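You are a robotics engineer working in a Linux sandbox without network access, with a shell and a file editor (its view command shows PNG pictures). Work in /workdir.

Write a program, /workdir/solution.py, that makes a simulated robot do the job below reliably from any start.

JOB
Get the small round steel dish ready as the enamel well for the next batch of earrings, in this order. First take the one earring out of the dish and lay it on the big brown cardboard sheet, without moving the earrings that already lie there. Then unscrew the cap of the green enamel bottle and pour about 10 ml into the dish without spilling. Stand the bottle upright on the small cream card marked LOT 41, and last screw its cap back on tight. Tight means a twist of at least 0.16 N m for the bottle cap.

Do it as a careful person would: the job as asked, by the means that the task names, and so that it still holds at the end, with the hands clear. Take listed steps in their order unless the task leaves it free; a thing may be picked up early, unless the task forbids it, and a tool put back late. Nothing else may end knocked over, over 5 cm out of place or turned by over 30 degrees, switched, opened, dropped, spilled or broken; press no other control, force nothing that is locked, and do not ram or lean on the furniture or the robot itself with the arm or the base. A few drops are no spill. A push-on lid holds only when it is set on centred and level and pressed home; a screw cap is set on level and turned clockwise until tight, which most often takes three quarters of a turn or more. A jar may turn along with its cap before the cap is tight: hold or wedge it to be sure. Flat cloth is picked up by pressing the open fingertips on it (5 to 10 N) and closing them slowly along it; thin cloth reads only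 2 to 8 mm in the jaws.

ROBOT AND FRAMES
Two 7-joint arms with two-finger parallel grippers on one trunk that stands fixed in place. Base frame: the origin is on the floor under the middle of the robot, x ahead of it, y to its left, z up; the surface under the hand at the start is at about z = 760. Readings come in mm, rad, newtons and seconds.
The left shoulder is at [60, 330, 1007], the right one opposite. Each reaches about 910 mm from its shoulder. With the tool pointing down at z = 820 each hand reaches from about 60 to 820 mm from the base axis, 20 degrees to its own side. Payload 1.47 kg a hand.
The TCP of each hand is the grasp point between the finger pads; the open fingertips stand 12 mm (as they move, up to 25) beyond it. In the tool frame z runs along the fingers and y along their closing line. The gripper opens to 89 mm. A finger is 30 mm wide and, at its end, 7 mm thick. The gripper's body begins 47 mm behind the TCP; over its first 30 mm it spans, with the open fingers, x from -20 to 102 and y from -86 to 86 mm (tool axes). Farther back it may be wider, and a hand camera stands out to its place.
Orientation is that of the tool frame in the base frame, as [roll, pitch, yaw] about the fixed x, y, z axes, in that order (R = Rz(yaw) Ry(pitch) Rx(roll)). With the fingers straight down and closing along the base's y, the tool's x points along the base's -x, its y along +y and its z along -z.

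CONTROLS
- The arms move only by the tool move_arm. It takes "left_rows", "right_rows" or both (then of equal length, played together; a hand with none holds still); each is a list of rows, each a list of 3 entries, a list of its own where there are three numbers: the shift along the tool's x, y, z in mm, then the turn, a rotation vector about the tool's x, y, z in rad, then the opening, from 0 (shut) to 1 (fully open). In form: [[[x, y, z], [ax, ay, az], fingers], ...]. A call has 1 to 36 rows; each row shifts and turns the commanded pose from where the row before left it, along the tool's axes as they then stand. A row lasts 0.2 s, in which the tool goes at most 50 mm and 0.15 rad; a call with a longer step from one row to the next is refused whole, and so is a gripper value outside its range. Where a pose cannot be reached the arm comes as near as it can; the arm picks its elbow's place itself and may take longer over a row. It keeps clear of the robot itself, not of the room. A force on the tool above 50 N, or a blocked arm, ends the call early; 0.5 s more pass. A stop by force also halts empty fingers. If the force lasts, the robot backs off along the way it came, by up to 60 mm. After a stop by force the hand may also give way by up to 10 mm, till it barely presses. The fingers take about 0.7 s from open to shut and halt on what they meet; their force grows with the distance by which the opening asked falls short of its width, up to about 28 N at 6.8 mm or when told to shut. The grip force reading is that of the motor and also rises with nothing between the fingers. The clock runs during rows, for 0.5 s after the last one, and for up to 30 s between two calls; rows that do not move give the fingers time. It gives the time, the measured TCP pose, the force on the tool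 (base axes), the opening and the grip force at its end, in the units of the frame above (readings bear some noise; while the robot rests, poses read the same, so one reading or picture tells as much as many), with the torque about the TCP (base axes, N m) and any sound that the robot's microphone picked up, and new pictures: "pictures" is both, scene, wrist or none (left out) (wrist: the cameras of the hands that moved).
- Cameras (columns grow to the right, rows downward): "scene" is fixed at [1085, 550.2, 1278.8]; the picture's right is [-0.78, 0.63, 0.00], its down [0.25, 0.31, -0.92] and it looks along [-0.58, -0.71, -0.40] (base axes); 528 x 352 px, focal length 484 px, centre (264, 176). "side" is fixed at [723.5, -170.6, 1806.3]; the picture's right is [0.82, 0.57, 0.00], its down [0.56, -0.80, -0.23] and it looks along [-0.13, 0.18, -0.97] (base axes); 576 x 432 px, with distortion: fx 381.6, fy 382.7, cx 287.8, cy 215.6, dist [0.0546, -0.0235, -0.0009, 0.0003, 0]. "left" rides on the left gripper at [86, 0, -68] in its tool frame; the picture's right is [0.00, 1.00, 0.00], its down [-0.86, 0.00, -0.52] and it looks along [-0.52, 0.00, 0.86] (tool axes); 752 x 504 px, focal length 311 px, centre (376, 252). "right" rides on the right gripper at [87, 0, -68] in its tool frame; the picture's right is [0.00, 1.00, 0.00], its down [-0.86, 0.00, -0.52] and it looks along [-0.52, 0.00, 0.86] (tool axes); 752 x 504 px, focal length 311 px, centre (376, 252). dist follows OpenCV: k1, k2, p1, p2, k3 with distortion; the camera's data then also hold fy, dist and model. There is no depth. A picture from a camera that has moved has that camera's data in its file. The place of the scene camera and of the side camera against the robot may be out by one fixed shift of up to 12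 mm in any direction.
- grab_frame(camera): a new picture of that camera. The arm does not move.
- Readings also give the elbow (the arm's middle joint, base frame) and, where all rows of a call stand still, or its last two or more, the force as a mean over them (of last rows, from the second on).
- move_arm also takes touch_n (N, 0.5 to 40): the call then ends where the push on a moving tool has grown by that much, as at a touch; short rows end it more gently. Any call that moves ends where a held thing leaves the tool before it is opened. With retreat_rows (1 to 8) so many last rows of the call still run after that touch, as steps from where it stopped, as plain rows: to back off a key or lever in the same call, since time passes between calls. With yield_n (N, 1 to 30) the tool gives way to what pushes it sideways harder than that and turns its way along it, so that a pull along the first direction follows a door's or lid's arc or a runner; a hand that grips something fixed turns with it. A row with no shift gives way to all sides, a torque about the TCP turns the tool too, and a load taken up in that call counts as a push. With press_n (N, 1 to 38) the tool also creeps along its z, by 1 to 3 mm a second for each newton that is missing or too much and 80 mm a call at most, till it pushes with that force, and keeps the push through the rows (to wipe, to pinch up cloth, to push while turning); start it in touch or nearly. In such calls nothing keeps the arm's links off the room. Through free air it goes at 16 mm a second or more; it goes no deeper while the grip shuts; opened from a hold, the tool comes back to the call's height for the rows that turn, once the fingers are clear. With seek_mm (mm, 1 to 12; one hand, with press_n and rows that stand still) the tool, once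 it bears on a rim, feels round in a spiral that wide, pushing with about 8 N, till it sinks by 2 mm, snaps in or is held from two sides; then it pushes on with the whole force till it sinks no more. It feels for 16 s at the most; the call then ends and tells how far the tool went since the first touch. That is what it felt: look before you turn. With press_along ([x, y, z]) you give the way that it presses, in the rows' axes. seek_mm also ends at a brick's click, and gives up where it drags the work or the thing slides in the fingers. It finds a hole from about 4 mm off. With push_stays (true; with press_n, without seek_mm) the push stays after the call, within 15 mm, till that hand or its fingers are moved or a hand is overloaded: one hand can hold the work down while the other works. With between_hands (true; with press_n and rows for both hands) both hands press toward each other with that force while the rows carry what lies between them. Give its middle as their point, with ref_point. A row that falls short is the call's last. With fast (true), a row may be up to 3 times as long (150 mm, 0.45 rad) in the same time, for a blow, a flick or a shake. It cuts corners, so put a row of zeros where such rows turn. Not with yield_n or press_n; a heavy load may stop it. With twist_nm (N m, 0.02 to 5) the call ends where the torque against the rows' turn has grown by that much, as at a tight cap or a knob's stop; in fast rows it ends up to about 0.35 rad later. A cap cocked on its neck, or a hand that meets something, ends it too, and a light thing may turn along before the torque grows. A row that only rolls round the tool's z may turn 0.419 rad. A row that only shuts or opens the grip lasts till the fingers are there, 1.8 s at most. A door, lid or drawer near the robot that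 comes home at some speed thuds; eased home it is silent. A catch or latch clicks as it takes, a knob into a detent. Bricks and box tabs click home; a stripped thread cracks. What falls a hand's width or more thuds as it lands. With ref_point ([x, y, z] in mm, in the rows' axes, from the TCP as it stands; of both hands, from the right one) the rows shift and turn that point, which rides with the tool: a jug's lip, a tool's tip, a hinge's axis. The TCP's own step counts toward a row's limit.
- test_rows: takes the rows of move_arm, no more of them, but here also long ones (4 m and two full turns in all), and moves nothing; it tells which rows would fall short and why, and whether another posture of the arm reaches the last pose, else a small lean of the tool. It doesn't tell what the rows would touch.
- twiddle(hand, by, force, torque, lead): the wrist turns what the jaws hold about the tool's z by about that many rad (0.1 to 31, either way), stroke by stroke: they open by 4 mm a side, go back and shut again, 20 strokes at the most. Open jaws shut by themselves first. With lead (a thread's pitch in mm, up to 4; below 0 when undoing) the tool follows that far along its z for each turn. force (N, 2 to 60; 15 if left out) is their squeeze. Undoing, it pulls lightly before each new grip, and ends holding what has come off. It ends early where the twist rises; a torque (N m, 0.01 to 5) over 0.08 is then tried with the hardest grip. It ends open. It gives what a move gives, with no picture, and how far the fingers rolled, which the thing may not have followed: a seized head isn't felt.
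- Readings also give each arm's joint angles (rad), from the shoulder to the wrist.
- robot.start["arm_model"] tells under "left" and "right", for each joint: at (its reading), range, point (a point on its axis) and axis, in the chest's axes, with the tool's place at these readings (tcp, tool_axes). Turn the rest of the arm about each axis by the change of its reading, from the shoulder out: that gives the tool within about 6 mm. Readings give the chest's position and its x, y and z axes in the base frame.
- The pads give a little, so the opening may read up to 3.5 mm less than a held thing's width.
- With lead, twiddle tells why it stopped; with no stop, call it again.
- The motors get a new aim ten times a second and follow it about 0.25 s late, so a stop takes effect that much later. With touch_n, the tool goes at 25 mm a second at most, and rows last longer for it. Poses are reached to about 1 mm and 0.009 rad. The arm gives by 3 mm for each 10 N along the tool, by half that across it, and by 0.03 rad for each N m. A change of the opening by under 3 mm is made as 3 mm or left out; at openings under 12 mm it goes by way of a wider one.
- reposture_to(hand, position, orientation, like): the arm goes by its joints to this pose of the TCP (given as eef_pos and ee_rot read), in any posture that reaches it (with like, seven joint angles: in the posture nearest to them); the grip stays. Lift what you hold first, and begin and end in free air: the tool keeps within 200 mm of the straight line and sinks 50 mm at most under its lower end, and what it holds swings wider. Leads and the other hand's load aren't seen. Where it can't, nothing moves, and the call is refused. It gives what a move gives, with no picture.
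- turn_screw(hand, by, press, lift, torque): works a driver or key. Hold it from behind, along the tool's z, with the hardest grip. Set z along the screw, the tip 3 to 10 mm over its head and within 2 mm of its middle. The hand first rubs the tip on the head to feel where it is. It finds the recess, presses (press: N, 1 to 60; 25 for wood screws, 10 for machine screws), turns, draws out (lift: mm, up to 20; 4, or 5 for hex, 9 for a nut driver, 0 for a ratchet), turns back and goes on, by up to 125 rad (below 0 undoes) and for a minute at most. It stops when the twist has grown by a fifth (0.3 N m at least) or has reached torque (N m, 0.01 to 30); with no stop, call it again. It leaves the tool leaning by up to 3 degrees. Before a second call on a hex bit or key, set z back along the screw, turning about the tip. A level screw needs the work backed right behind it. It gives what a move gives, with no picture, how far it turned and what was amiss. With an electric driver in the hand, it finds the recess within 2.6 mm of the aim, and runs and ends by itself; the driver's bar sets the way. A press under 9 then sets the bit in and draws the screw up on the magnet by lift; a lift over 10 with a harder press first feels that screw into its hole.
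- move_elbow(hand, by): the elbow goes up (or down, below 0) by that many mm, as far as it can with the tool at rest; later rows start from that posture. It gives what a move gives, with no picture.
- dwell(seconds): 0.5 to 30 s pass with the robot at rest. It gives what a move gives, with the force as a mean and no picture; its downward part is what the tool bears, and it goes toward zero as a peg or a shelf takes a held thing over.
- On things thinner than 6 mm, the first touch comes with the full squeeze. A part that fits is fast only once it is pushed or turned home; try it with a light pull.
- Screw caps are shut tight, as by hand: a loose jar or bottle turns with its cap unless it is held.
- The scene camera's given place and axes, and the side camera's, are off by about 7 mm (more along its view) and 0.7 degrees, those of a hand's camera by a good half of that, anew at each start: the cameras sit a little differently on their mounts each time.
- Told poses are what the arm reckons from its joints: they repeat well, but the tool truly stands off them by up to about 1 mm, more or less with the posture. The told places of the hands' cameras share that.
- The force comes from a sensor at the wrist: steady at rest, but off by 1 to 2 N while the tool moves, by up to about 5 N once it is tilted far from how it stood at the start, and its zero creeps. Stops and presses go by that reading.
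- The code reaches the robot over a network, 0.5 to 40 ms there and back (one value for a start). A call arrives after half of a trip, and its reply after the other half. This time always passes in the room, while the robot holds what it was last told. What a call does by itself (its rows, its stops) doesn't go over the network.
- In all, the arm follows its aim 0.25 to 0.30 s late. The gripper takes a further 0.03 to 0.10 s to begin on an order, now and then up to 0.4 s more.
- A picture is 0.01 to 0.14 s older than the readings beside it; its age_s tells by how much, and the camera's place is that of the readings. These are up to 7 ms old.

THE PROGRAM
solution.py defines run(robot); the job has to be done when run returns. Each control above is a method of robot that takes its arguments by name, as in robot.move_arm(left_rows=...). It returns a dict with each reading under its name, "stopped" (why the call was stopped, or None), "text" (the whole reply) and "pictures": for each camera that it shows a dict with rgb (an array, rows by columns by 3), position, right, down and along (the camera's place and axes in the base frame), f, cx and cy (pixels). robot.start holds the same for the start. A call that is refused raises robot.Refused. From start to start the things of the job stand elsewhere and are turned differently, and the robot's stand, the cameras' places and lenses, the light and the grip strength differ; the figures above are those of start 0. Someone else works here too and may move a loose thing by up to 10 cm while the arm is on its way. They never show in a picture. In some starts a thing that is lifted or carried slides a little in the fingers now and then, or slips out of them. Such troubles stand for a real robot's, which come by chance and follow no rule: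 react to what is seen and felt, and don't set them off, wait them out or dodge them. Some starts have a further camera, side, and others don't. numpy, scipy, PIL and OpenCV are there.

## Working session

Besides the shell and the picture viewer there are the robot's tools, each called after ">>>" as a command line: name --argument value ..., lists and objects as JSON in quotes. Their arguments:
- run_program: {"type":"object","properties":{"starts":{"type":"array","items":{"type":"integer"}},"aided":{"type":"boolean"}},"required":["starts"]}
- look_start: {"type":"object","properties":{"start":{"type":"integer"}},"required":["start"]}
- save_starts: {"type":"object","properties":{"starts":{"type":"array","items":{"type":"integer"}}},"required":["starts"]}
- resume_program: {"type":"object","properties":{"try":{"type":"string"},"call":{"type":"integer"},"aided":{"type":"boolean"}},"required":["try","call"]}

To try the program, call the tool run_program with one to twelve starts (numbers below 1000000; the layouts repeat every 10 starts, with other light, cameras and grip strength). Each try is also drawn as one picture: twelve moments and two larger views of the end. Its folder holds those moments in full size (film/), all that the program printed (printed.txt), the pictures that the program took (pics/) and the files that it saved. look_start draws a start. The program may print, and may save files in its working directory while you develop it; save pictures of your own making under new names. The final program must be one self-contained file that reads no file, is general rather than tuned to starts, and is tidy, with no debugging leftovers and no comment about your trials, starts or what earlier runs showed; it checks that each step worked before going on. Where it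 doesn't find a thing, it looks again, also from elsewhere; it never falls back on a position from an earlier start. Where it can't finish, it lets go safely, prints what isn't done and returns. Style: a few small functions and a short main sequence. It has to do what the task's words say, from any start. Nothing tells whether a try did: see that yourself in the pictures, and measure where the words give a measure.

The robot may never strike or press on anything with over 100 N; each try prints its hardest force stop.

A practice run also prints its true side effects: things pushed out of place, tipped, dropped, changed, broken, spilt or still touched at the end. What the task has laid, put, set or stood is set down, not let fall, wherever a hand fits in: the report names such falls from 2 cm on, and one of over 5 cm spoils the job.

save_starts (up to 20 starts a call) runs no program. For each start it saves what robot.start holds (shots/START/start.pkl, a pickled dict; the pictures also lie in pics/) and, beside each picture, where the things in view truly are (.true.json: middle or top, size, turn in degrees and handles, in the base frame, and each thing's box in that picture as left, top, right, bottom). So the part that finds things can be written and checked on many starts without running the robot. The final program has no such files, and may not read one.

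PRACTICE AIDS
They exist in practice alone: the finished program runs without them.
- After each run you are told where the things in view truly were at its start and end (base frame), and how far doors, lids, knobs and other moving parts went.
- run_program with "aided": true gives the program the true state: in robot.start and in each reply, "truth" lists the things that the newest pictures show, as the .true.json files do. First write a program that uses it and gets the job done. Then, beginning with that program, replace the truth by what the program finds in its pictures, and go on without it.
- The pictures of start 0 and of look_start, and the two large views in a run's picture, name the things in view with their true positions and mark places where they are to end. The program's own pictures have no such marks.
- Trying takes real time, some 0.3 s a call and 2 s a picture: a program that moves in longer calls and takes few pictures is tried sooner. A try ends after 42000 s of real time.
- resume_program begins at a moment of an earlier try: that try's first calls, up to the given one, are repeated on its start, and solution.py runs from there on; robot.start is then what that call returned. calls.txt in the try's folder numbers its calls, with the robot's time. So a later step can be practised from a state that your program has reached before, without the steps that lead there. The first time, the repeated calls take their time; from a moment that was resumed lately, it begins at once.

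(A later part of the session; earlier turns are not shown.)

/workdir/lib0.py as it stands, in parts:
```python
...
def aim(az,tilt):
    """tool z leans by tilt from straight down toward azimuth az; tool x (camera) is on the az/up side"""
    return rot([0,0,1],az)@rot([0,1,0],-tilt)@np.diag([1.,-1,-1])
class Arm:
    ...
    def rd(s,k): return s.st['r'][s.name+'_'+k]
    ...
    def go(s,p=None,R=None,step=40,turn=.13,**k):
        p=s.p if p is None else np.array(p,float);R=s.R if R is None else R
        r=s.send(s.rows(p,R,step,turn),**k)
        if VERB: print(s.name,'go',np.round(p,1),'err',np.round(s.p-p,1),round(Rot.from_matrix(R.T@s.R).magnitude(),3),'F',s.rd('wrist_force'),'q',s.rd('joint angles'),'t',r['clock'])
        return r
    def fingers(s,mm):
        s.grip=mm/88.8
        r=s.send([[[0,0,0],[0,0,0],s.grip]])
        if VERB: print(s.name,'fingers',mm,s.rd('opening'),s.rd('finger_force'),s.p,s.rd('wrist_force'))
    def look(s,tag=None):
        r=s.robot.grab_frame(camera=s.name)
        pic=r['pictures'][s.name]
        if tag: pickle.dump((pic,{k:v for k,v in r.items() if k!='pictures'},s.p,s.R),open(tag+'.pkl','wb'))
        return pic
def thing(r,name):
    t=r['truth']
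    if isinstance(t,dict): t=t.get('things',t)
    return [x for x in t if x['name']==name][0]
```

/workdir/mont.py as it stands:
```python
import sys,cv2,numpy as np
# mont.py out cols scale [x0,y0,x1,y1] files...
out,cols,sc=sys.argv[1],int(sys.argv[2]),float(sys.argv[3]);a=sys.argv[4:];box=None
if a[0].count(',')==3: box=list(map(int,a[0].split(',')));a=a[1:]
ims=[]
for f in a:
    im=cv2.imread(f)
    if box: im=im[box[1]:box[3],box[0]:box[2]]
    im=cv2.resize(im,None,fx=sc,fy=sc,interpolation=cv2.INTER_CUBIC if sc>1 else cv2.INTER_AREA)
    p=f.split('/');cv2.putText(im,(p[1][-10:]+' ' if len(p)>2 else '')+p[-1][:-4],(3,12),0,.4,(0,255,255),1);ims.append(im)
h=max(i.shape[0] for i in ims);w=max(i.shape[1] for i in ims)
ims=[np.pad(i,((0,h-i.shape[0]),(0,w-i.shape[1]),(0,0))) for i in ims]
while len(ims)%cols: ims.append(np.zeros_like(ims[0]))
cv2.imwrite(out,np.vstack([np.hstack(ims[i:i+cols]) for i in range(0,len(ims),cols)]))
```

View /workdir/v/a.png

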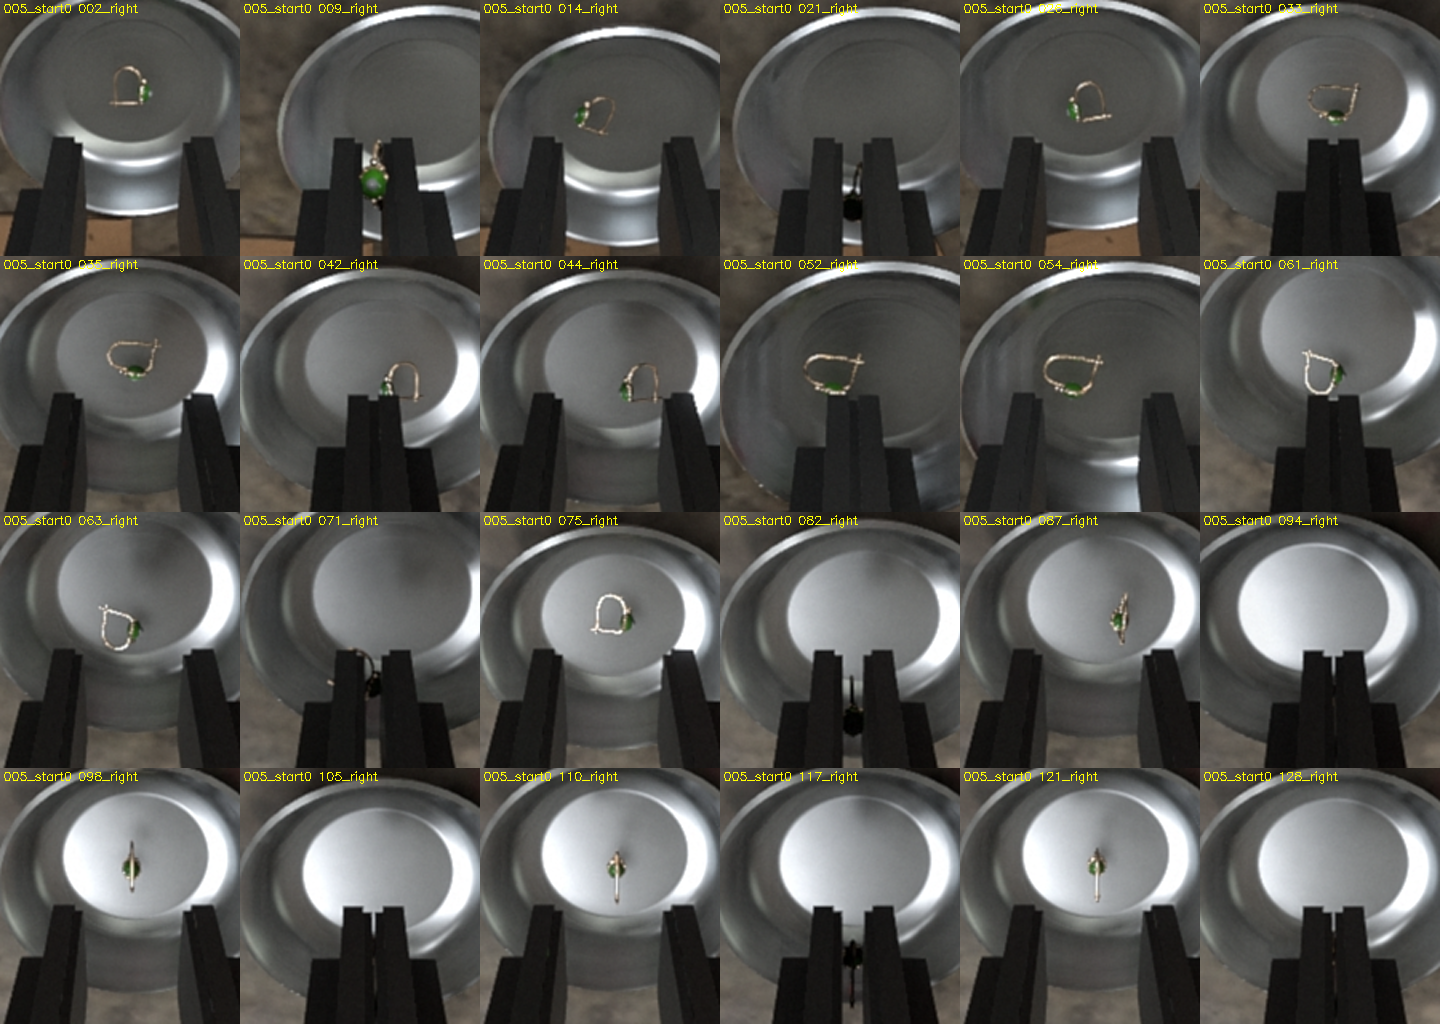

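```bash
cd /workdir
cat > e5.py <<'E'
def run(robot):
    st={'r':robot.start};r_=np.radians
    L,R=Arm(robot,'left',st),Arm(robot,'right',st)
    def tr(cam='right'):
        t=robot.grab_frame(camera=cam)['truth']
        print([(x['name'],x['centre'],x.get('yaw'),x.get('tilt')) for x in t if x['name'] in('green enamel bottle',) or (x['name']=='bottle cap' and x['centre'][1]<100 and x['centre'][0]<650)])
    b=np.array(thing(robot.start,'green enamel bottle')['centre'])
    S=aim(r_(90),r_(84))
    st['r']=robot.reposture_to(hand='right',position=[420,-260,880],orientation=list(Rot.from_matrix(S).as_euler('xyz')),like=[.5,.6,-.4,2.4,1.8,1.7,-2.9]);print(R.p,R.rd('joint angles'))
    L.grip=50/88.8
    L.go([500,200,1000],aim(r_(270),0))
    L.go([b[0]-20,b[1],950],aim(r_(0),r_(40)))
    L.go([b[0],b[1],852],aim(r_(0),r_(40)),step=15); L.look('b3')
    L.fingers(0)
    L.go([b[0],b[1],900]); L.look('b4')
    L.go([420,-100,900],aim(r_(-30),r_(40)))
    L.go([420,-100,862],aim(r_(-30),r_(40)))
    L.go([420,-100,845],aim(r_(-30),r_(40)),step=2,touch_n=2)
    L.fingers(50)
    L.go(L.p+[0,0,80])
    L.go([420,-50,1000],aim(r_(90),0))
    R.grip=70/88.8
    R.go([420,-200,811],S);tr()
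    R.go([420,-110,811],S,step=15)
    R.fingers(0);tr()
    L.grip=40/88.8
    L.go([420,-100,930],aim(r_(90),0));L.look('b7')
    L.go([420,-100,866],aim(r_(90),0),step=10)
    L.fingers(0);tr()
    print(st['r']['text'])
    r=robot.twiddle(hand='left',by=-8,force=30,lead=-3);st['r']=r;print(r['text'])
    tr();L.look('b10')
E
cat lib0.py e5.py > solution.py
```

```text
(no output)
```

>>> run_program --starts '[0]' --aided true

```text
start 0: the program ran to its end; ended at 97 s after 27 calls; force stops 0; side effects: enamel green is still touched; picture: runs/006_start0/film.png
truly, at the start (base frame, mm): green earring middle [590.0, -61.0, 769.0], turned 90.0 degrees; cardboard sheet middle [758.0, -184.0, 762.0], turned 90.0 degrees; green enamel bottle middle [639.0, 145.0, 806.0], turned -72.0 degrees; steel dish middle [590.0, -60.0, 774.0], turned 90.0 degrees; lot card middle [480.0, 20.0, 760.0], turned 90.0 degrees; bottle cap middle [515.0, 330.0, 852.0], turned 90.0 degrees; bottle cap middle [570.0, 275.0, 852.0], turned 90.0 degrees; bottle cap middle [639.0, 145.0, 848.0], turned -72.0 degrees; black enamel bottle middle [515.0, 330.0, 808.0], turned 90.0 degrees; yellow enamel bottle middle [570.0, 275.0, 808.0], turned 90.0 degrees; bottle cap middle [575.0, 385.0, 852.0], turned 90.0 degrees; bottle cap middle [510.0, 450.0, 864.0], turned -90.0 degrees; spray button middle [685.0, 86.0, 861.0], slid to -0.0 (shut 0.0, open 5.0); white enamel bottle middle [575.0, 385.0, 808.0], turned 90.0 degrees; hardener bottle middle [510.0, 450.0, 814.0], turned -90.0 degrees; thinner spray bottle middle [685.0, 86.0, 805.0], turned 30.0 degrees
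truly, at the end (base frame, mm): green earring middle [590.0, -61.0, 769.0], turned 90.0 degrees; cardboard sheet middle [758.0, -184.0, 762.0], turned 90.0 degrees; green enamel bottle middle [420.0, -101.0, 807.0], turned -103.0 degrees; steel dish middle [590.0, -60.0, 774.0], turned 90.0 degrees; lot card middle [480.0, 20.0, 760.0], turned 90.0 degrees; bottle cap middle [420.0, -101.0, 852.0], turned 159.0 degrees; spray button middle [685.0, 86.0, 861.0], slid to -0.0 (shut 0.0, open 5.0); thinner spray bottle middle [685.0, 86.0, 805.0], turned 30.0 degrees; toothpick middle [721.0, 54.0, 761.0], turned 117.0 degrees; cigarette butt middle [575.0, -441.0, 767.0], turned -20.0 degrees; black-dotted earring middle [798.0, -174.0, 766.0], turned 94.0 degrees; black-dotted earring middle [800.0, -188.0, 766.0], turned 91.0 degrees; black-dotted earring middle [800.0, -202.0, 766.0], turned 93.0 degrees; bottle cap middle [742.0, 125.0, 837.0], turned 90.0 degrees; red enamel bottle middle [742.0, 125.0, 800.0], turned 90.0 degrees; black-dotted earring middle [801.0, -216.0, 766.0], turned 91.0 degrees
truly, parts that move: spray button slides from 0 (shut) to 5 (open) mm: -0 at the start, -0 to -0 on the way, -0 at the end
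go [ 420. -110.  811.] err [0.4 0.4 1.3] 0.002 F [-0.4, 0.0, 0.1] q [0.559, 0.654, -0.611, 2.386, 1.672, 1.805, -2.923] t 27.8
right fingers 0 31.6 28.0 [ 420.3 -109.7  812.3] [-0.2, 0.1, -0.1]
[('green enamel bottle', [420.0, -102.0, 806.0], -102.0, 0), ('bottle cap', [419.0, -102.0, 848.0], -102.0, 0)]
left go [ 420. -100.  930.] err [ 0.1 -0.3 -0.5] 0.006 F [0.3, -0.4, -0.2] q [0.876, 0.33, -0.003, 1.726, 0.005, 1.08, 2.442] t 30.3
left go [ 420. -100.  866.] err [0.1 0.7 0.4] 0.006 F [0.4, 0.0, 0.1] q [0.878, 0.401, -0.005, 1.812, -0.003, 0.927, 2.45] t 32.3
left fingers 0 26.4 27.3 [419.9 -99.4 866.5] [-0.3, -0.1, 0.2]
[('green enamel bottle', [420.0, -102.0, 806.0], -102.0, 0), ('bottle cap', [420.0, -102.0, 848.0], -102.0, 0)]
clock: 33.5
left_eef_pos: [419.9, -99.4, 866.5]
left_ee_rot: [-3.14, -0.007, 1.573]
left_wrist_force: [-0.3, -0.1, 0.2]
left_mean force: [-0.26, 0.07, 0.12]
left_moment: [0.02, 0.04, 0.0]
left_opening: 26.4
left_finger_force: 27.3
left_joint angles: [0.878, 0.407, -0.003, 1.801, -0.002, 0.939, 2.447]
left_elbow: [165.0, 203.9, 1255.0]
right_eef_pos: [420.5, -109.7, 812.3]
right_ee_rot: [-3.138, -1.464, 1.566]
right_wrist_force: [0.3, 0.0, 0.1]
right_mean force: [0.04, 0.09, 0.02]
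right_moment: [0.0, 0.0, -0.02]
right_opening: 31.6
right_finger_force: 27.9
right_joint angles: [0.559, 0.654, -0.611, 2.386, 1.672, 1.806, -2.923]
right_elbow: [255.8, -243.0, 1213.1]
left joints allow a turn about the tool's z of: [6.109, -0.698]
chest position: [-0.2, 0.1, 1007.0]
chest axes: [[1.0, 0.0, 0.0], [0.0, 1.0, 0.0], [0.0, 0.0, 1.0]]
clock: 96.7
left_eef_pos: [420.2, -101.6, 872.3]
left_ee_rot: [-3.136, -0.009, 1.906]
left_wrist_force: [0.3, 0.2, -0.1]
left_mean force: [0.24, 0.25, -0.06]
left_moment: [-0.03, 0.04, -0.01]
left_opening: 60.5
left_finger_force: 0.2
left_joint angles: [0.927, 0.408, -0.059, 1.78, 0.03, 0.963, 2.761]
left_elbow: [161.0, 200.0, 1254.9]
right_eef_pos: [420.8, -109.0, 812.7]
right_ee_rot: [-3.124, -1.469, 1.553]
right_wrist_force: [-0.2, 0.5, -0.5]
right_mean force: [-0.07, 0.3, -0.58]
right_moment: [-0.02, -0.02, 0.0]
right_opening: 31.6
right_finger_force: 28.0
right_joint angles: [0.555, 0.656, -0.606, 2.384, 1.674, 1.808, -2.922]
right_elbow: [256.8, -242.9, 1213.1]
chest position: [-0.2, 0.1, 1007.0]
chest axes: [[1.0, 0.0, 0.0], [0.0, 1.0, 0.0], [0.0, 0.0, 1.0]]
fingers rolled: -4.555
strokes: 5
[('green enamel bottle', [420.0, -101.0, 807.0], -103.0, 0), ('bottle cap', [420.0, -101.0, 852.0], 159.0, 0)]
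```

```bash
cd /workdir; head -21 runs/006_start0/printed.txt | cut -c1-150| sed 's/the force on the tool changed.*//'; cat runs/006_start0/calls.txt | tail -8| tr '\n' ';'; python3 mont.py v/a.png 2 .9 $(ls runs/006_start0/pics/0[0-9][0-9]_{left,right}.png | grep -v 000_ | sort| sed -n '1p;3p;4p;6p;7p;8p'); ls runs/006_start0/film
```

```text
[ 420.  -260.8  880.6] [0.354, 0.595, -0.873, 2.295, 1.293, 2.025, -2.89]
left go [ 500.  200. 1000.] err [0.4 0.1 0. ] 0.004 F [-0.1, 0.0, 0.3] q [0.489, -0.052, -0.197, 2.004, -0.01, 1.194, -1.278] t 5.7
left go [619. 145. 950.] err [0.8 0.6 0.5] 0.004 F [-0.1, -0.1, 0.1] q [0.52, 0.124, -0.225, 2.197, -0.848, 0.223, 1.084] t 9.1
left go [639. 145. 852.] err [-0.6  0.3  0.4] 0.003 F [0.0, -0.1, 0.2] q [0.672, 0.419, -0.466, 2.087, -1.234, 0.014, 1.536] t 11.2
left fingers 0 28.9 27.8 [638.3 145.2 852.2] [-0.1, -0.5, -0.2]
left go [639. 145. 900.] err [-0.5  0.   0.1] 0.0 F [0.2, -0.1, -0.6] q [0.546, 0.284, -0.295, 2.129, -0.993, 0.127, 1.243] t 13.5
left go [ 420. -100.  900.] err [ 0.5  0.1 -1.2] 0.007 F [0.5, -0.1, -0.1] q [0.923, 0.155, -0.091, 2.255, -1.281, 0.202, 1.525] t 15.9
left go [ 420. -100.  862.] err [-0.3  0.5 -0.3] 0.005 F [-0.6, 0.0, -1.1] q [0.939, 0.246, -0.124, 2.218, -1.517, 0.161, 1.765] t 16.7
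left STOP stopped in row 8 (left hand): 
left go [ 420. -100.  845.] err [ 0.  -1.2  7.5] 0.005 F [0.2, -0.1, 0.3] q [0.941, 0.276, -0.126, 2.199, -1.585, 0.159, 1.836] t 18.8
left fingers 50 50.4 0.2 [ 420.  -101.2  852.4] [0.4, -0.1, 0.3]
left go [ 420.  -101.2  932.4] err [-0.6  1.  -0.7] 0.003 F [0.5, -0.1, 0.4] q [0.89, 0.077, -0.042, 2.278, -1.061, 0.232, 1.304] t 20.7
left go [ 420.  -50. 1000.] err [ 0.2 -0.5  0.2] 0.004 F [-0.1, 0.2, 0.0] q [0.843, 0.164, -0.031, 1.745, 0.002, 1.234, 2.384] t 24.7
right go [ 420. -200.  811.] err [ 0.1 -0.4 -0.4] 0.002 F [0.0, 0.3, -0.2] q [0.396, 0.744, -0.712, 2.311, 1.473, 1.948, -2.988] t 25.8
[('green enamel bottle', [420.0, -102.0, 806.0], -102.0, 0), ('bottle cap', [420.0, -102.0, 848.0], -102.0, 0)]
right go [ 420. -110.  811.] err [0.4 0.4 1.3] 0.002 F [-0.4, 0.0, 0.1] q [0.559, 0.654, -0.611, 2.386, 1.672, 1.805, -2.923] t 27.8
right fingers 0 31.6 28.0 [ 420.3 -109.7  812.3] [-0.2, 0.1, -0.1]
[('green enamel bottle', [420.0, -102.0, 806.0], -102.0, 0), ('bottle cap', [419.0, -102.0, 848.0], -102.0, 0)]
left go [ 420. -100.  930.] err [ 0.1 -0.3 -0.5] 0.006 F [0.3, -0.4, -0.2] q [0.876, 0.33, -0.003, 1.726, 0.005, 1.08, 2.442] t 30.3
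left go [ 420. -100.  866.] err [0.1 0.7 0.4] 0.006 F [0.4, 0.0, 0.1] q [0.878, 0.401, -0.005, 1.812, -0.003, 0.927, 2.45] t 32.3
left fingers 0 26.4 27.3 [419.9 -99.4 866.5] [-0.3, -0.1, 0.2]
20 30.3 s move_arm;21 30.3 s grab_frame;22 32.3 s move_arm;23 33.5 s move_arm;24 33.5 s grab_frame;25 96.7 s twiddle;26 96.7 s grab_frame;27 96.8 s grab_frame;00_0s.png
01_6s.png
02_6s.png
03_11s.png
04_17s.png
05_17s.png
06_25s.png
07_25s.png
08_30s.png
09_97s.png
10_97s.png
11_97s.png
```

View /workdir/v/a.png

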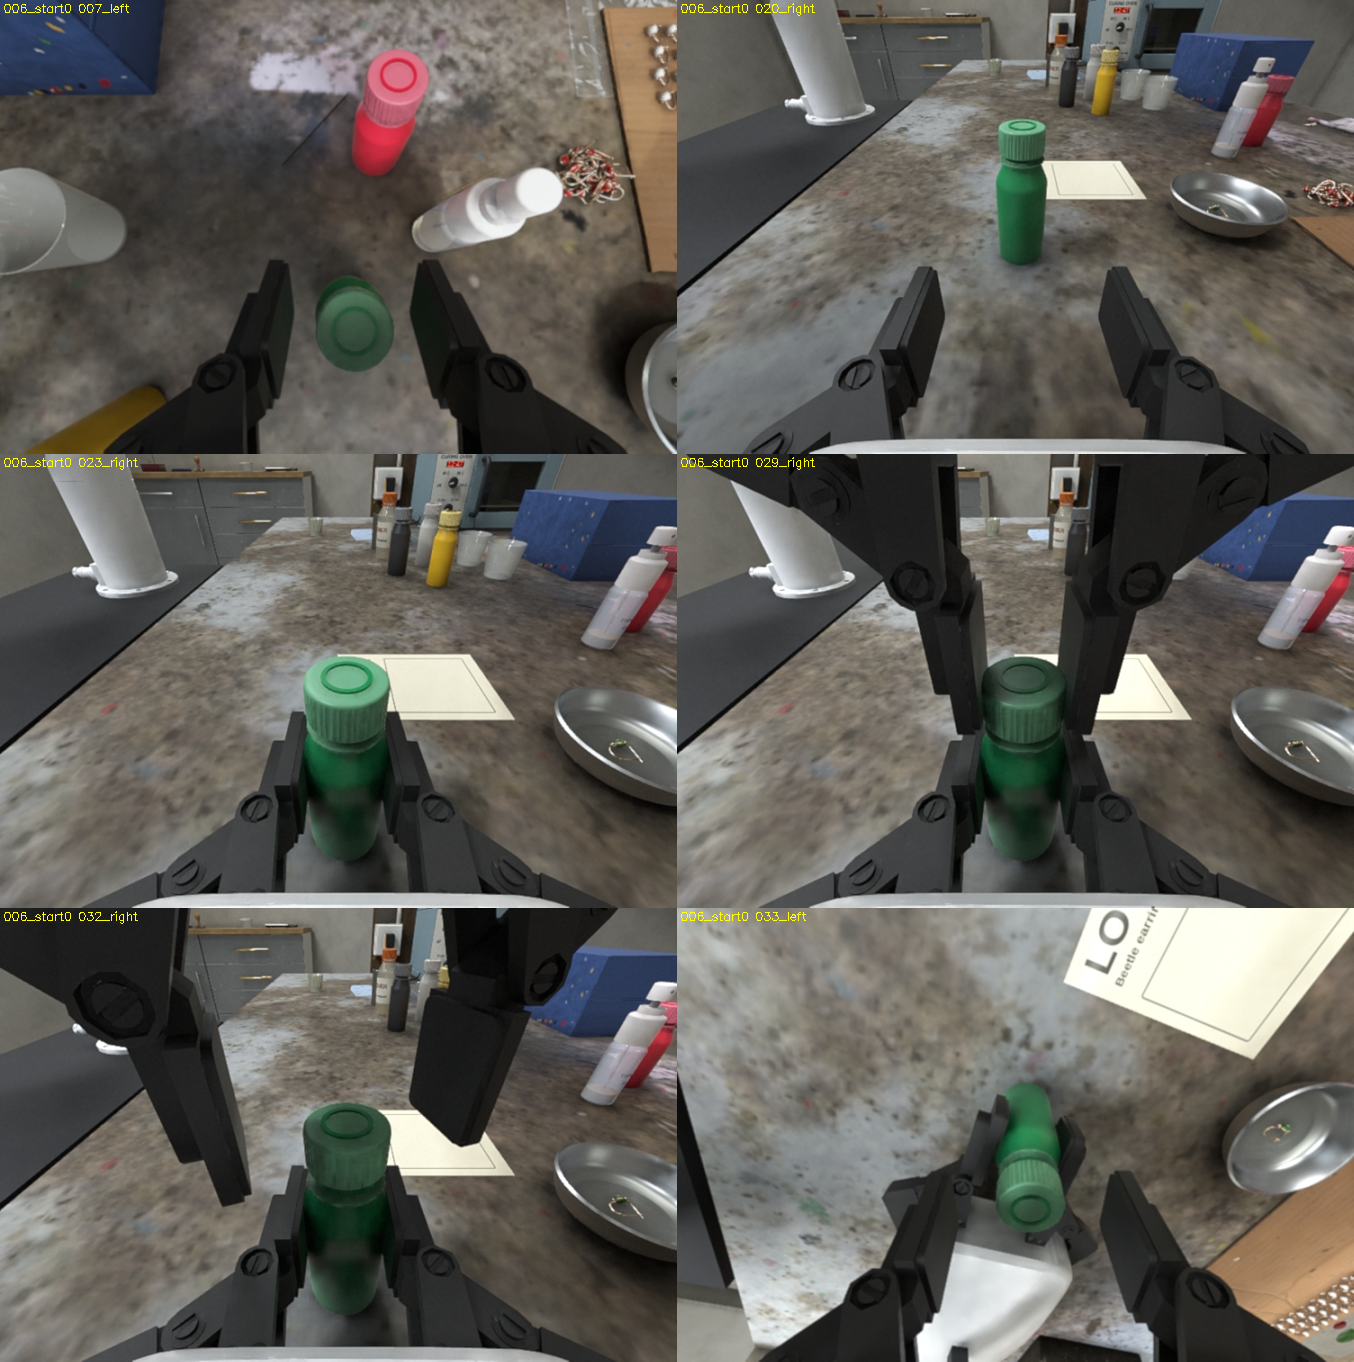

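```bash
cd /workdir
cat > e6.py <<'E'
VERB=False
def run(robot):
    st={'r':robot.start};r_=np.radians
    L,R=Arm(robot,'left',st),Arm(robot,'right',st)
    R.grip=0
    def tr(cam='right'):
        t=robot.grab_frame(camera=cam)['truth']
        print([(x['name'][-6:],x['centre'],x.get('yaw'),x.get('tilt')) for x in t if x['name'] in('green enamel bottle',) or (x['name']=='bottle cap' and x['centre'][1]<100 and x['centre'][0]<650)])
    c=np.array([420,-101.5,866.])
    for i in range(8):
        L.fingers(36)
        L.go(c,aim(r_(50),0));print('back',L.p,np.degrees(L.rd('ee_rot')[2]),L.rd('wrist_force'))
        L.fingers(0)
        c=c+[0,0,.6]
        r=L.go(c,aim(r_(125),0));print('turned',L.p,np.degrees(L.rd('ee_rot')[2]),L.rd('wrist_force'),L.rd('moment'),L.rd('opening'))
        tr()
        r=L.go(c+[0,0,8],step=1,touch_n=4);print('pull',L.p,L.rd('wrist_force'),r['stopped'] is None,r['clock'])
        if not r['stopped']: break
    L.go(c+[0,0,50]);tr();L.look('f1')
    L.go([420,100,950],aim(r_(90),0));tr()
E
cat lib0.py e6.py > solution.py
```

```text
(no output)
```

>>> resume_program --try "006_start0" --call 23 --aided true

```text
start 0: the program ran to its end; ended at 73 s after 29 calls; force stops 0; side effects: enamel green is still touched; enamel green/cap is still touched; picture: runs/007_start0/film.png
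truly, at the start (base frame, mm): green earring middle [590.0, -61.0, 769.0], turned 90.0 degrees; cardboard sheet middle [758.0, -184.0, 762.0], turned 90.0 degrees; green enamel bottle middle [639.0, 145.0, 806.0], turned -72.0 degrees; steel dish middle [590.0, -60.0, 774.0], turned 90.0 degrees; lot card middle [480.0, 20.0, 760.0], turned 90.0 degrees; bottle cap middle [515.0, 330.0, 852.0], turned 90.0 degrees; bottle cap middle [570.0, 275.0, 852.0], turned 90.0 degrees; bottle cap middle [639.0, 145.0, 848.0], turned -72.0 degrees; black enamel bottle middle [515.0, 330.0, 808.0], turned 90.0 degrees; yellow enamel bottle middle [570.0, 275.0, 808.0], turned 90.0 degrees; bottle cap middle [575.0, 385.0, 852.0], turned 90.0 degrees; bottle cap middle [510.0, 450.0, 864.0], turned -90.0 degrees; spray button middle [685.0, 86.0, 861.0], slid to -0.0 (shut 0.0, open 5.0); white enamel bottle middle [575.0, 385.0, 808.0], turned 90.0 degrees; hardener bottle middle [510.0, 450.0, 814.0], turned -90.0 degrees; thinner spray bottle middle [685.0, 86.0, 805.0], turned 30.0 degrees
truly, at the end (base frame, mm): green earring middle [590.0, -61.0, 769.0], turned 90.0 degrees; cardboard sheet middle [758.0, -184.0, 762.0], turned 90.0 degrees; green enamel bottle middle [420.0, -100.0, 810.0], turned -103.0 degrees; steel dish middle [590.0, -60.0, 774.0], turned 90.0 degrees; lot card middle [480.0, 20.0, 760.0], turned 90.0 degrees; bottle cap middle [419.0, 100.0, 935.0], turned 162.0 degrees; bottle cap middle [570.0, 275.0, 852.0], turned 90.0 degrees; bottle cap middle [515.0, 330.0, 852.0], turned 90.0 degrees; yellow enamel bottle middle [570.0, 275.0, 808.0], turned 90.0 degrees; spray button middle [685.0, 86.0, 861.0], slid to -0.0 (shut 0.0, open 5.0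); black enamel bottle middle [515.0, 330.0, 808.0], turned 90.0 degrees; thinner spray bottle middle [685.0, 86.0, 805.0], turned 30.0 degrees; red earring middle [713.0, -35.0, 762.0], turned -101.0 degrees; red earring middle [713.0, -25.0, 772.0], turned -55.0 degrees; red earring middle [712.0, -34.0, 768.0], turned -22.0 degrees; red earring middle [715.0, -26.0, 769.0], turned -87.0 degrees
truly, parts that move: spray button slides from 0 (shut) to 5 (open) mm: -0 at the start, -0 to -0 on the way, -0 at the end
back [ 419.9 -102.1  866.6] 49.61814505832929 [0.0, 0.1, -0.2]
turned [ 419.7 -102.   867.4] 125.30586979511104 [-0.1, 0.2, 2.8] [0.07, 0.06, -0.02] 26.0
[('bottle', [420.0, -102.0, 806.0], -102.0, 0), ('le cap', [420.0, -102.0, 849.0], -27.0, 0)]
pull [ 419.9 -101.4  868.5] [-0.6, 0.2, -0.8] False 41.7
back [ 419.9 -101.5  866. ] 50.191102853460116 [0.0, 0.1, -0.1]
turned [ 419.7 -101.4  867. ] 124.7902077794933 [0.2, 0.2, 0.0] [-0.03, 0.02, -0.01] 26.0
[('bottle', [420.0, -102.0, 807.0], -102.0, 0), ('le cap', [420.0, -102.0, 851.0], 48.0, 0)]
pull [ 420.4 -101.5  868.7] [-0.1, 0.0, -1.2] False 50.8
back [ 420.9 -101.2  866.1] 50.07651129443395 [0.3, 0.2, 0.1]
turned [ 420.7 -101.8  867.2] 125.01939089754562 [0.4, 0.0, 0.3] [0.01, 0.03, -0.01] 26.0
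[('bottle', [420.0, -101.0, 808.0], -102.0, 0), ('le cap', [420.0, -101.0, 853.0], 122.0, 0)]
pull [ 420.4 -101.   868.5] [0.5, -0.1, -0.9] False 59.9
back [ 420.2 -101.4  867.4] 50.191102853460116 [0.3, 0.2, -0.1]
turned [ 420.1 -101.2  868. ] 125.1339824565718 [0.3, 0.2, 0.0] [-0.01, 0.02, 0.0] 26.4
[('bottle', [420.0, -101.0, 809.0], -103.0, 0), ('le cap', [420.0, -101.0, 855.0], -163.0, 1)]
pull [ 420.2 -101.5  877. ] [-0.2, -0.4, 0.1] True 69.7
[('bottle', [420.0, -101.0, 810.0], -103.0, 0), ('le cap', [420.0, -101.0, 905.0], -163.0, 0)]
[('bottle', [420.0, -100.0, 810.0], -103.0, 0)]
```

```bash
cd /workdir
wc -l runs/007_start0/calls.txt; tail -2 runs/007_start0/calls.txt
cat > e7.py <<'E'
VERB=False
def run(robot):
    st={'r':robot.start if 'right_eef_pos' in robot.start else robot.dwell(seconds=.5)};r_=np.radians
    L,R=Arm(robot,'left',st),Arm(robot,'right',st)
    R.grip=0;L.grip=0
    print(R.p,R.rd('ee_rot'))
    S=aim(r_(90),r_(84))
    lip=R.R.T@(np.array([420,-100+9,856.])-R.p)
    def pose(th,h=None):
        M=aim(r_(90),r_(84-th));t=r_(max(th,40))
        h=h or max(787+8+41/np.tan(t)+6/np.sin(t),803)
        return np.array([590,-64,h])-M@lip,M
    L.go([560,130,900],aim(r_(90),0))
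    R.go(R.p+[0,0,45],step=15)
    R.go(*pose(0,900),step=20);R.look('p0')
    R.go(*pose(35,865),step=20,turn=.08)
    for th in range(40,100,3):
        R.go(*pose(th),turn=.03)
        st['r']=r=robot.dwell(seconds=1.5)
        pic=R.look(f'p{th}')
        print(th,r['clock'],R.p,r.get('right_mean force'),R.rd('moment'),R.rd('joint angles'),[l for l in r['text'].split('\n') if 'sound' in l or 'hear' in l])
        if th%2==0: L.look(f'q{th}')
    R.go(*pose(35,865),step=20,turn=.1)
    R.go(*pose(0,900),step=20);R.look('pe');L.look('qe')
    print(robot.grab_frame(camera='right')['truth'][:5])
E
cat lib0.py e7.py > solution.py
```

```text
52 runs/007_start0/calls.txt
51 72.7 s move_arm
52 72.7 s grab_frame
```

>>> resume_program --try "007_start0" --call 51 --aided true

```text
start 0: the program ran to its end; ended at 145 s after 80 calls; force stops 0; side effects: enamel green is still touched; enamel green/cap is still touched; picture: runs/008_start0/film.png
truly, at the start (base frame, mm): green earring middle [590.0, -61.0, 769.0], turned 90.0 degrees; cardboard sheet middle [758.0, -184.0, 762.0], turned 90.0 degrees; green enamel bottle middle [639.0, 145.0, 806.0], turned -72.0 degrees; steel dish middle [590.0, -60.0, 774.0], turned 90.0 degrees; lot card middle [480.0, 20.0, 760.0], turned 90.0 degrees; bottle cap middle [515.0, 330.0, 852.0], turned 90.0 degrees; bottle cap middle [570.0, 275.0, 852.0], turned 90.0 degrees; bottle cap middle [639.0, 145.0, 848.0], turned -72.0 degrees; black enamel bottle middle [515.0, 330.0, 808.0], turned 90.0 degrees; yellow enamel bottle middle [570.0, 275.0, 808.0], turned 90.0 degrees; bottle cap middle [575.0, 385.0, 852.0], turned 90.0 degrees; bottle cap middle [510.0, 450.0, 864.0], turned -90.0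 degrees; spray button middle [685.0, 86.0, 861.0], slid to -0.0 (shut 0.0, open 5.0); white enamel bottle middle [575.0, 385.0, 808.0], turned 90.0 degrees; hardener bottle middle [510.0, 450.0, 814.0], turned -90.0 degrees; thinner spray bottle middle [685.0, 86.0, 805.0], turned 30.0 degrees
truly, at the end (base frame, mm): cardboard sheet middle [758.0, -184.0, 762.0], turned 90.0 degrees; green enamel bottle middle [590.0, -74.0, 854.0], turned -103.0 degrees; steel dish middle [590.0, -60.0, 774.0], turned 90.0 degrees; lot card middle [480.0, 20.0, 760.0], turned 90.0 degrees; bottle cap middle [560.0, 130.0, 887.0], turned 162.0 degrees; spray button middle [685.0, 86.0, 861.0], slid to -0.0 (shut 0.0, open 5.0); bottle cap middle [570.0, 275.0, 852.0], turned 90.0 degrees; red earring middle [713.0, -25.0, 772.0], turned -55.0 degrees; red earring middle [712.0, -34.0, 768.0], turned -22.0 degrees; red earring middle [713.0, -35.0, 762.0], turned -101.0 degrees; thinner spray bottle middle [685.0, 86.0, 805.0], turned 30.0 degrees; red earring middle [715.0, -26.0, 769.0], turned -87.0 degrees; red earring middle [712.0, -23.0, 762.0], turned 94.0 degrees; red earring middle [726.0, -39.0, 771.0], turned 82.0 degrees; red earring middle [716.0, -27.0, 764.0], turned -7.0 degrees; red earring middle [722.0, -35.0, 766.0], turned -50.0 degrees
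truly, parts that move: spray button slides from 0 (shut) to 5 (open) mm: -0 at the start, -0 to -0 on the way, -0 at the end
 1.241, 1.131, -2.084] []
58 101.5 [ 590.3 -107.2  821.4] [-0.05, 0.08, -0.32] [-0.02, -0.01, 0.01] [1.04, 0.71, -0.935, 1.85, 1.201, 1.105, -2.047] []
61 104.5 [ 591.4 -107.   820.1] [0.04, 0.18, -0.35] [0.0, 0.02, 0.02] [1.061, 0.728, -0.949, 1.829, 1.157, 1.098, -1.998] []
64 107.5 [ 590.8 -108.5  818.8] [0.04, 0.19, -0.35] [-0.02, 0.0, 0.01] [1.086, 0.735, -0.962, 1.829, 1.124, 1.082, -1.977] []
67 110.5 [ 589.6 -107.2  818.9] [-0.01, 0.06, -0.33] [-0.02, -0.01, 0.01] [1.122, 0.75, -0.983, 1.819, 1.077, 1.068, -1.913] []
70 113.5 [ 591.7 -108.   818.7] [0.22, 0.05, -0.32] [-0.02, 0.03, 0.0] [1.134, 0.77, -0.995, 1.796, 1.035, 1.072, -1.881] []
73 116.5 [ 590.1 -107.3  818.6] [0.03, 0.06, -0.27] [-0.02, 0.02, 0.01] [1.176, 0.803, -1.035, 1.78, 1.007, 1.086, -1.84] []
76 119.5 [ 590.7 -106.7  818.5] [0.12, 0.1, -0.41] [-0.05, 0.0, 0.0] [1.194, 0.82, -1.045, 1.768, 0.977, 1.082, -1.806] []
79 122.5 [ 591.4 -106.8  818.3] [0.23, 0.14, -0.41] [-0.01, 0.04, 0.0] [1.216, 0.846, -1.063, 1.747, 0.93, 1.087, -1.751] []
82 125.5 [ 590.2 -105.9  818.3] [0.12, 0.11, -0.29] [-0.02, 0.02, 0.01] [1.234, 0.866, -1.075, 1.731, 0.895, 1.096, -1.717] []
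85 128.5 [ 591.5 -105.6  817.5] [0.06, 0.06, -0.34] [-0.01, 0.01, 0.0] [1.237, 0.895, -1.082, 1.695, 0.853, 1.117, -1.674] []
88 131.5 [ 590.5 -105.2  819. ] [0.15, 0.17, -0.33] [-0.02, 0.03, -0.01] [1.262, 0.911, -1.098, 1.686, 0.817, 1.119, -1.642] []
91 134.6 [ 590.7 -103.2  820.5] [0.28, 0.18, -0.39] [-0.01, 0.05, -0.02] [1.274, 0.939, -1.11, 1.653, 0.773, 1.143, -1.597] []
94 137.6 [ 590.1 -103.5  822.8] [0.23, 0.18, -0.49] [0.0, 0.04, -0.02] [1.285, 0.958, -1.121, 1.63, 0.738, 1.164, -1.566] []
97 140.6 [ 591.2 -101.4  824.4] [0.18, 0.11, -0.42] [-0.05, 0.04, -0.01] [1.292, 1.0, -1.145, 1.588, 0.724, 1.206, -1.534] []
[{'name': 'cardboard sheet', 'centre': [758.0, -184.0, 762.0], 'size': [257.0, 213.0, 3.0], 'yaw': 90.0, 'tilt': 0, 'foot_top_z': [760.0, 764.0]}, {'name': 'green enamel bottle', 'centre': [590.0, -74.0, 854.0], 'size': [33.0, 33.0, 92.0], 'yaw': -103.0, 'tilt': 0, 'foot_top_z': [808.0, 900.0]}, {'name': 'steel dish', 'centre': [590.0, -60.0, 774.0], 'size': [84.0, 82.0, 27.0], 'yaw': 90.0, 'tilt': 0, 'foot_top_z': [760.0, 787.0]}, {'name': 'lot card', 'centre': [480.0, 20.0, 760.0], 'size': [90.0, 130.0, 1.0], 'yaw': 90.0, 'tilt': 0, 'foot_top_z': [760.0, 761.0]}, {'name': 'bottle cap', 'centre': [560.0, 130.0, 887.0], 'size': [27.0, 27.0, 15.0], 'yaw': 162.0, 'tilt': 0, 'foot_top_z': [880.0, 895.0]}]
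```

```bash
cd /workdir; python3 -c "
import pickle,cv2,numpy as np
ims=[]
for t in ['p0']+['p%d'%k for k in (46,55,61,64,67,70,73,76,79,82,85,88,91,97)]+['pe']:
    p=pickle.load(open(f'runs/008_start0/{t}.pkl','rb'))[0]['rgb'][110:410,226:526,::-1].copy();cv2.putText(p,t,(3,15),0,.5,(0,255,255));ims.append(p)
cv2.imwrite('v/a.png',cv2.resize(np.vstack([np.hstack(ims[i:i+4]) for i in range(0,16,4)]),None,fx=1.15,fy=1.15))
ims=[pickle.load(open(f'runs/008_start0/{t}.pkl','rb'))[0]['rgb'][:,:,::-1] for t in ('q76','qe')]
cv2.imwrite('v/b.png',np.hstack(ims))
"
```

```text
(no output)
```

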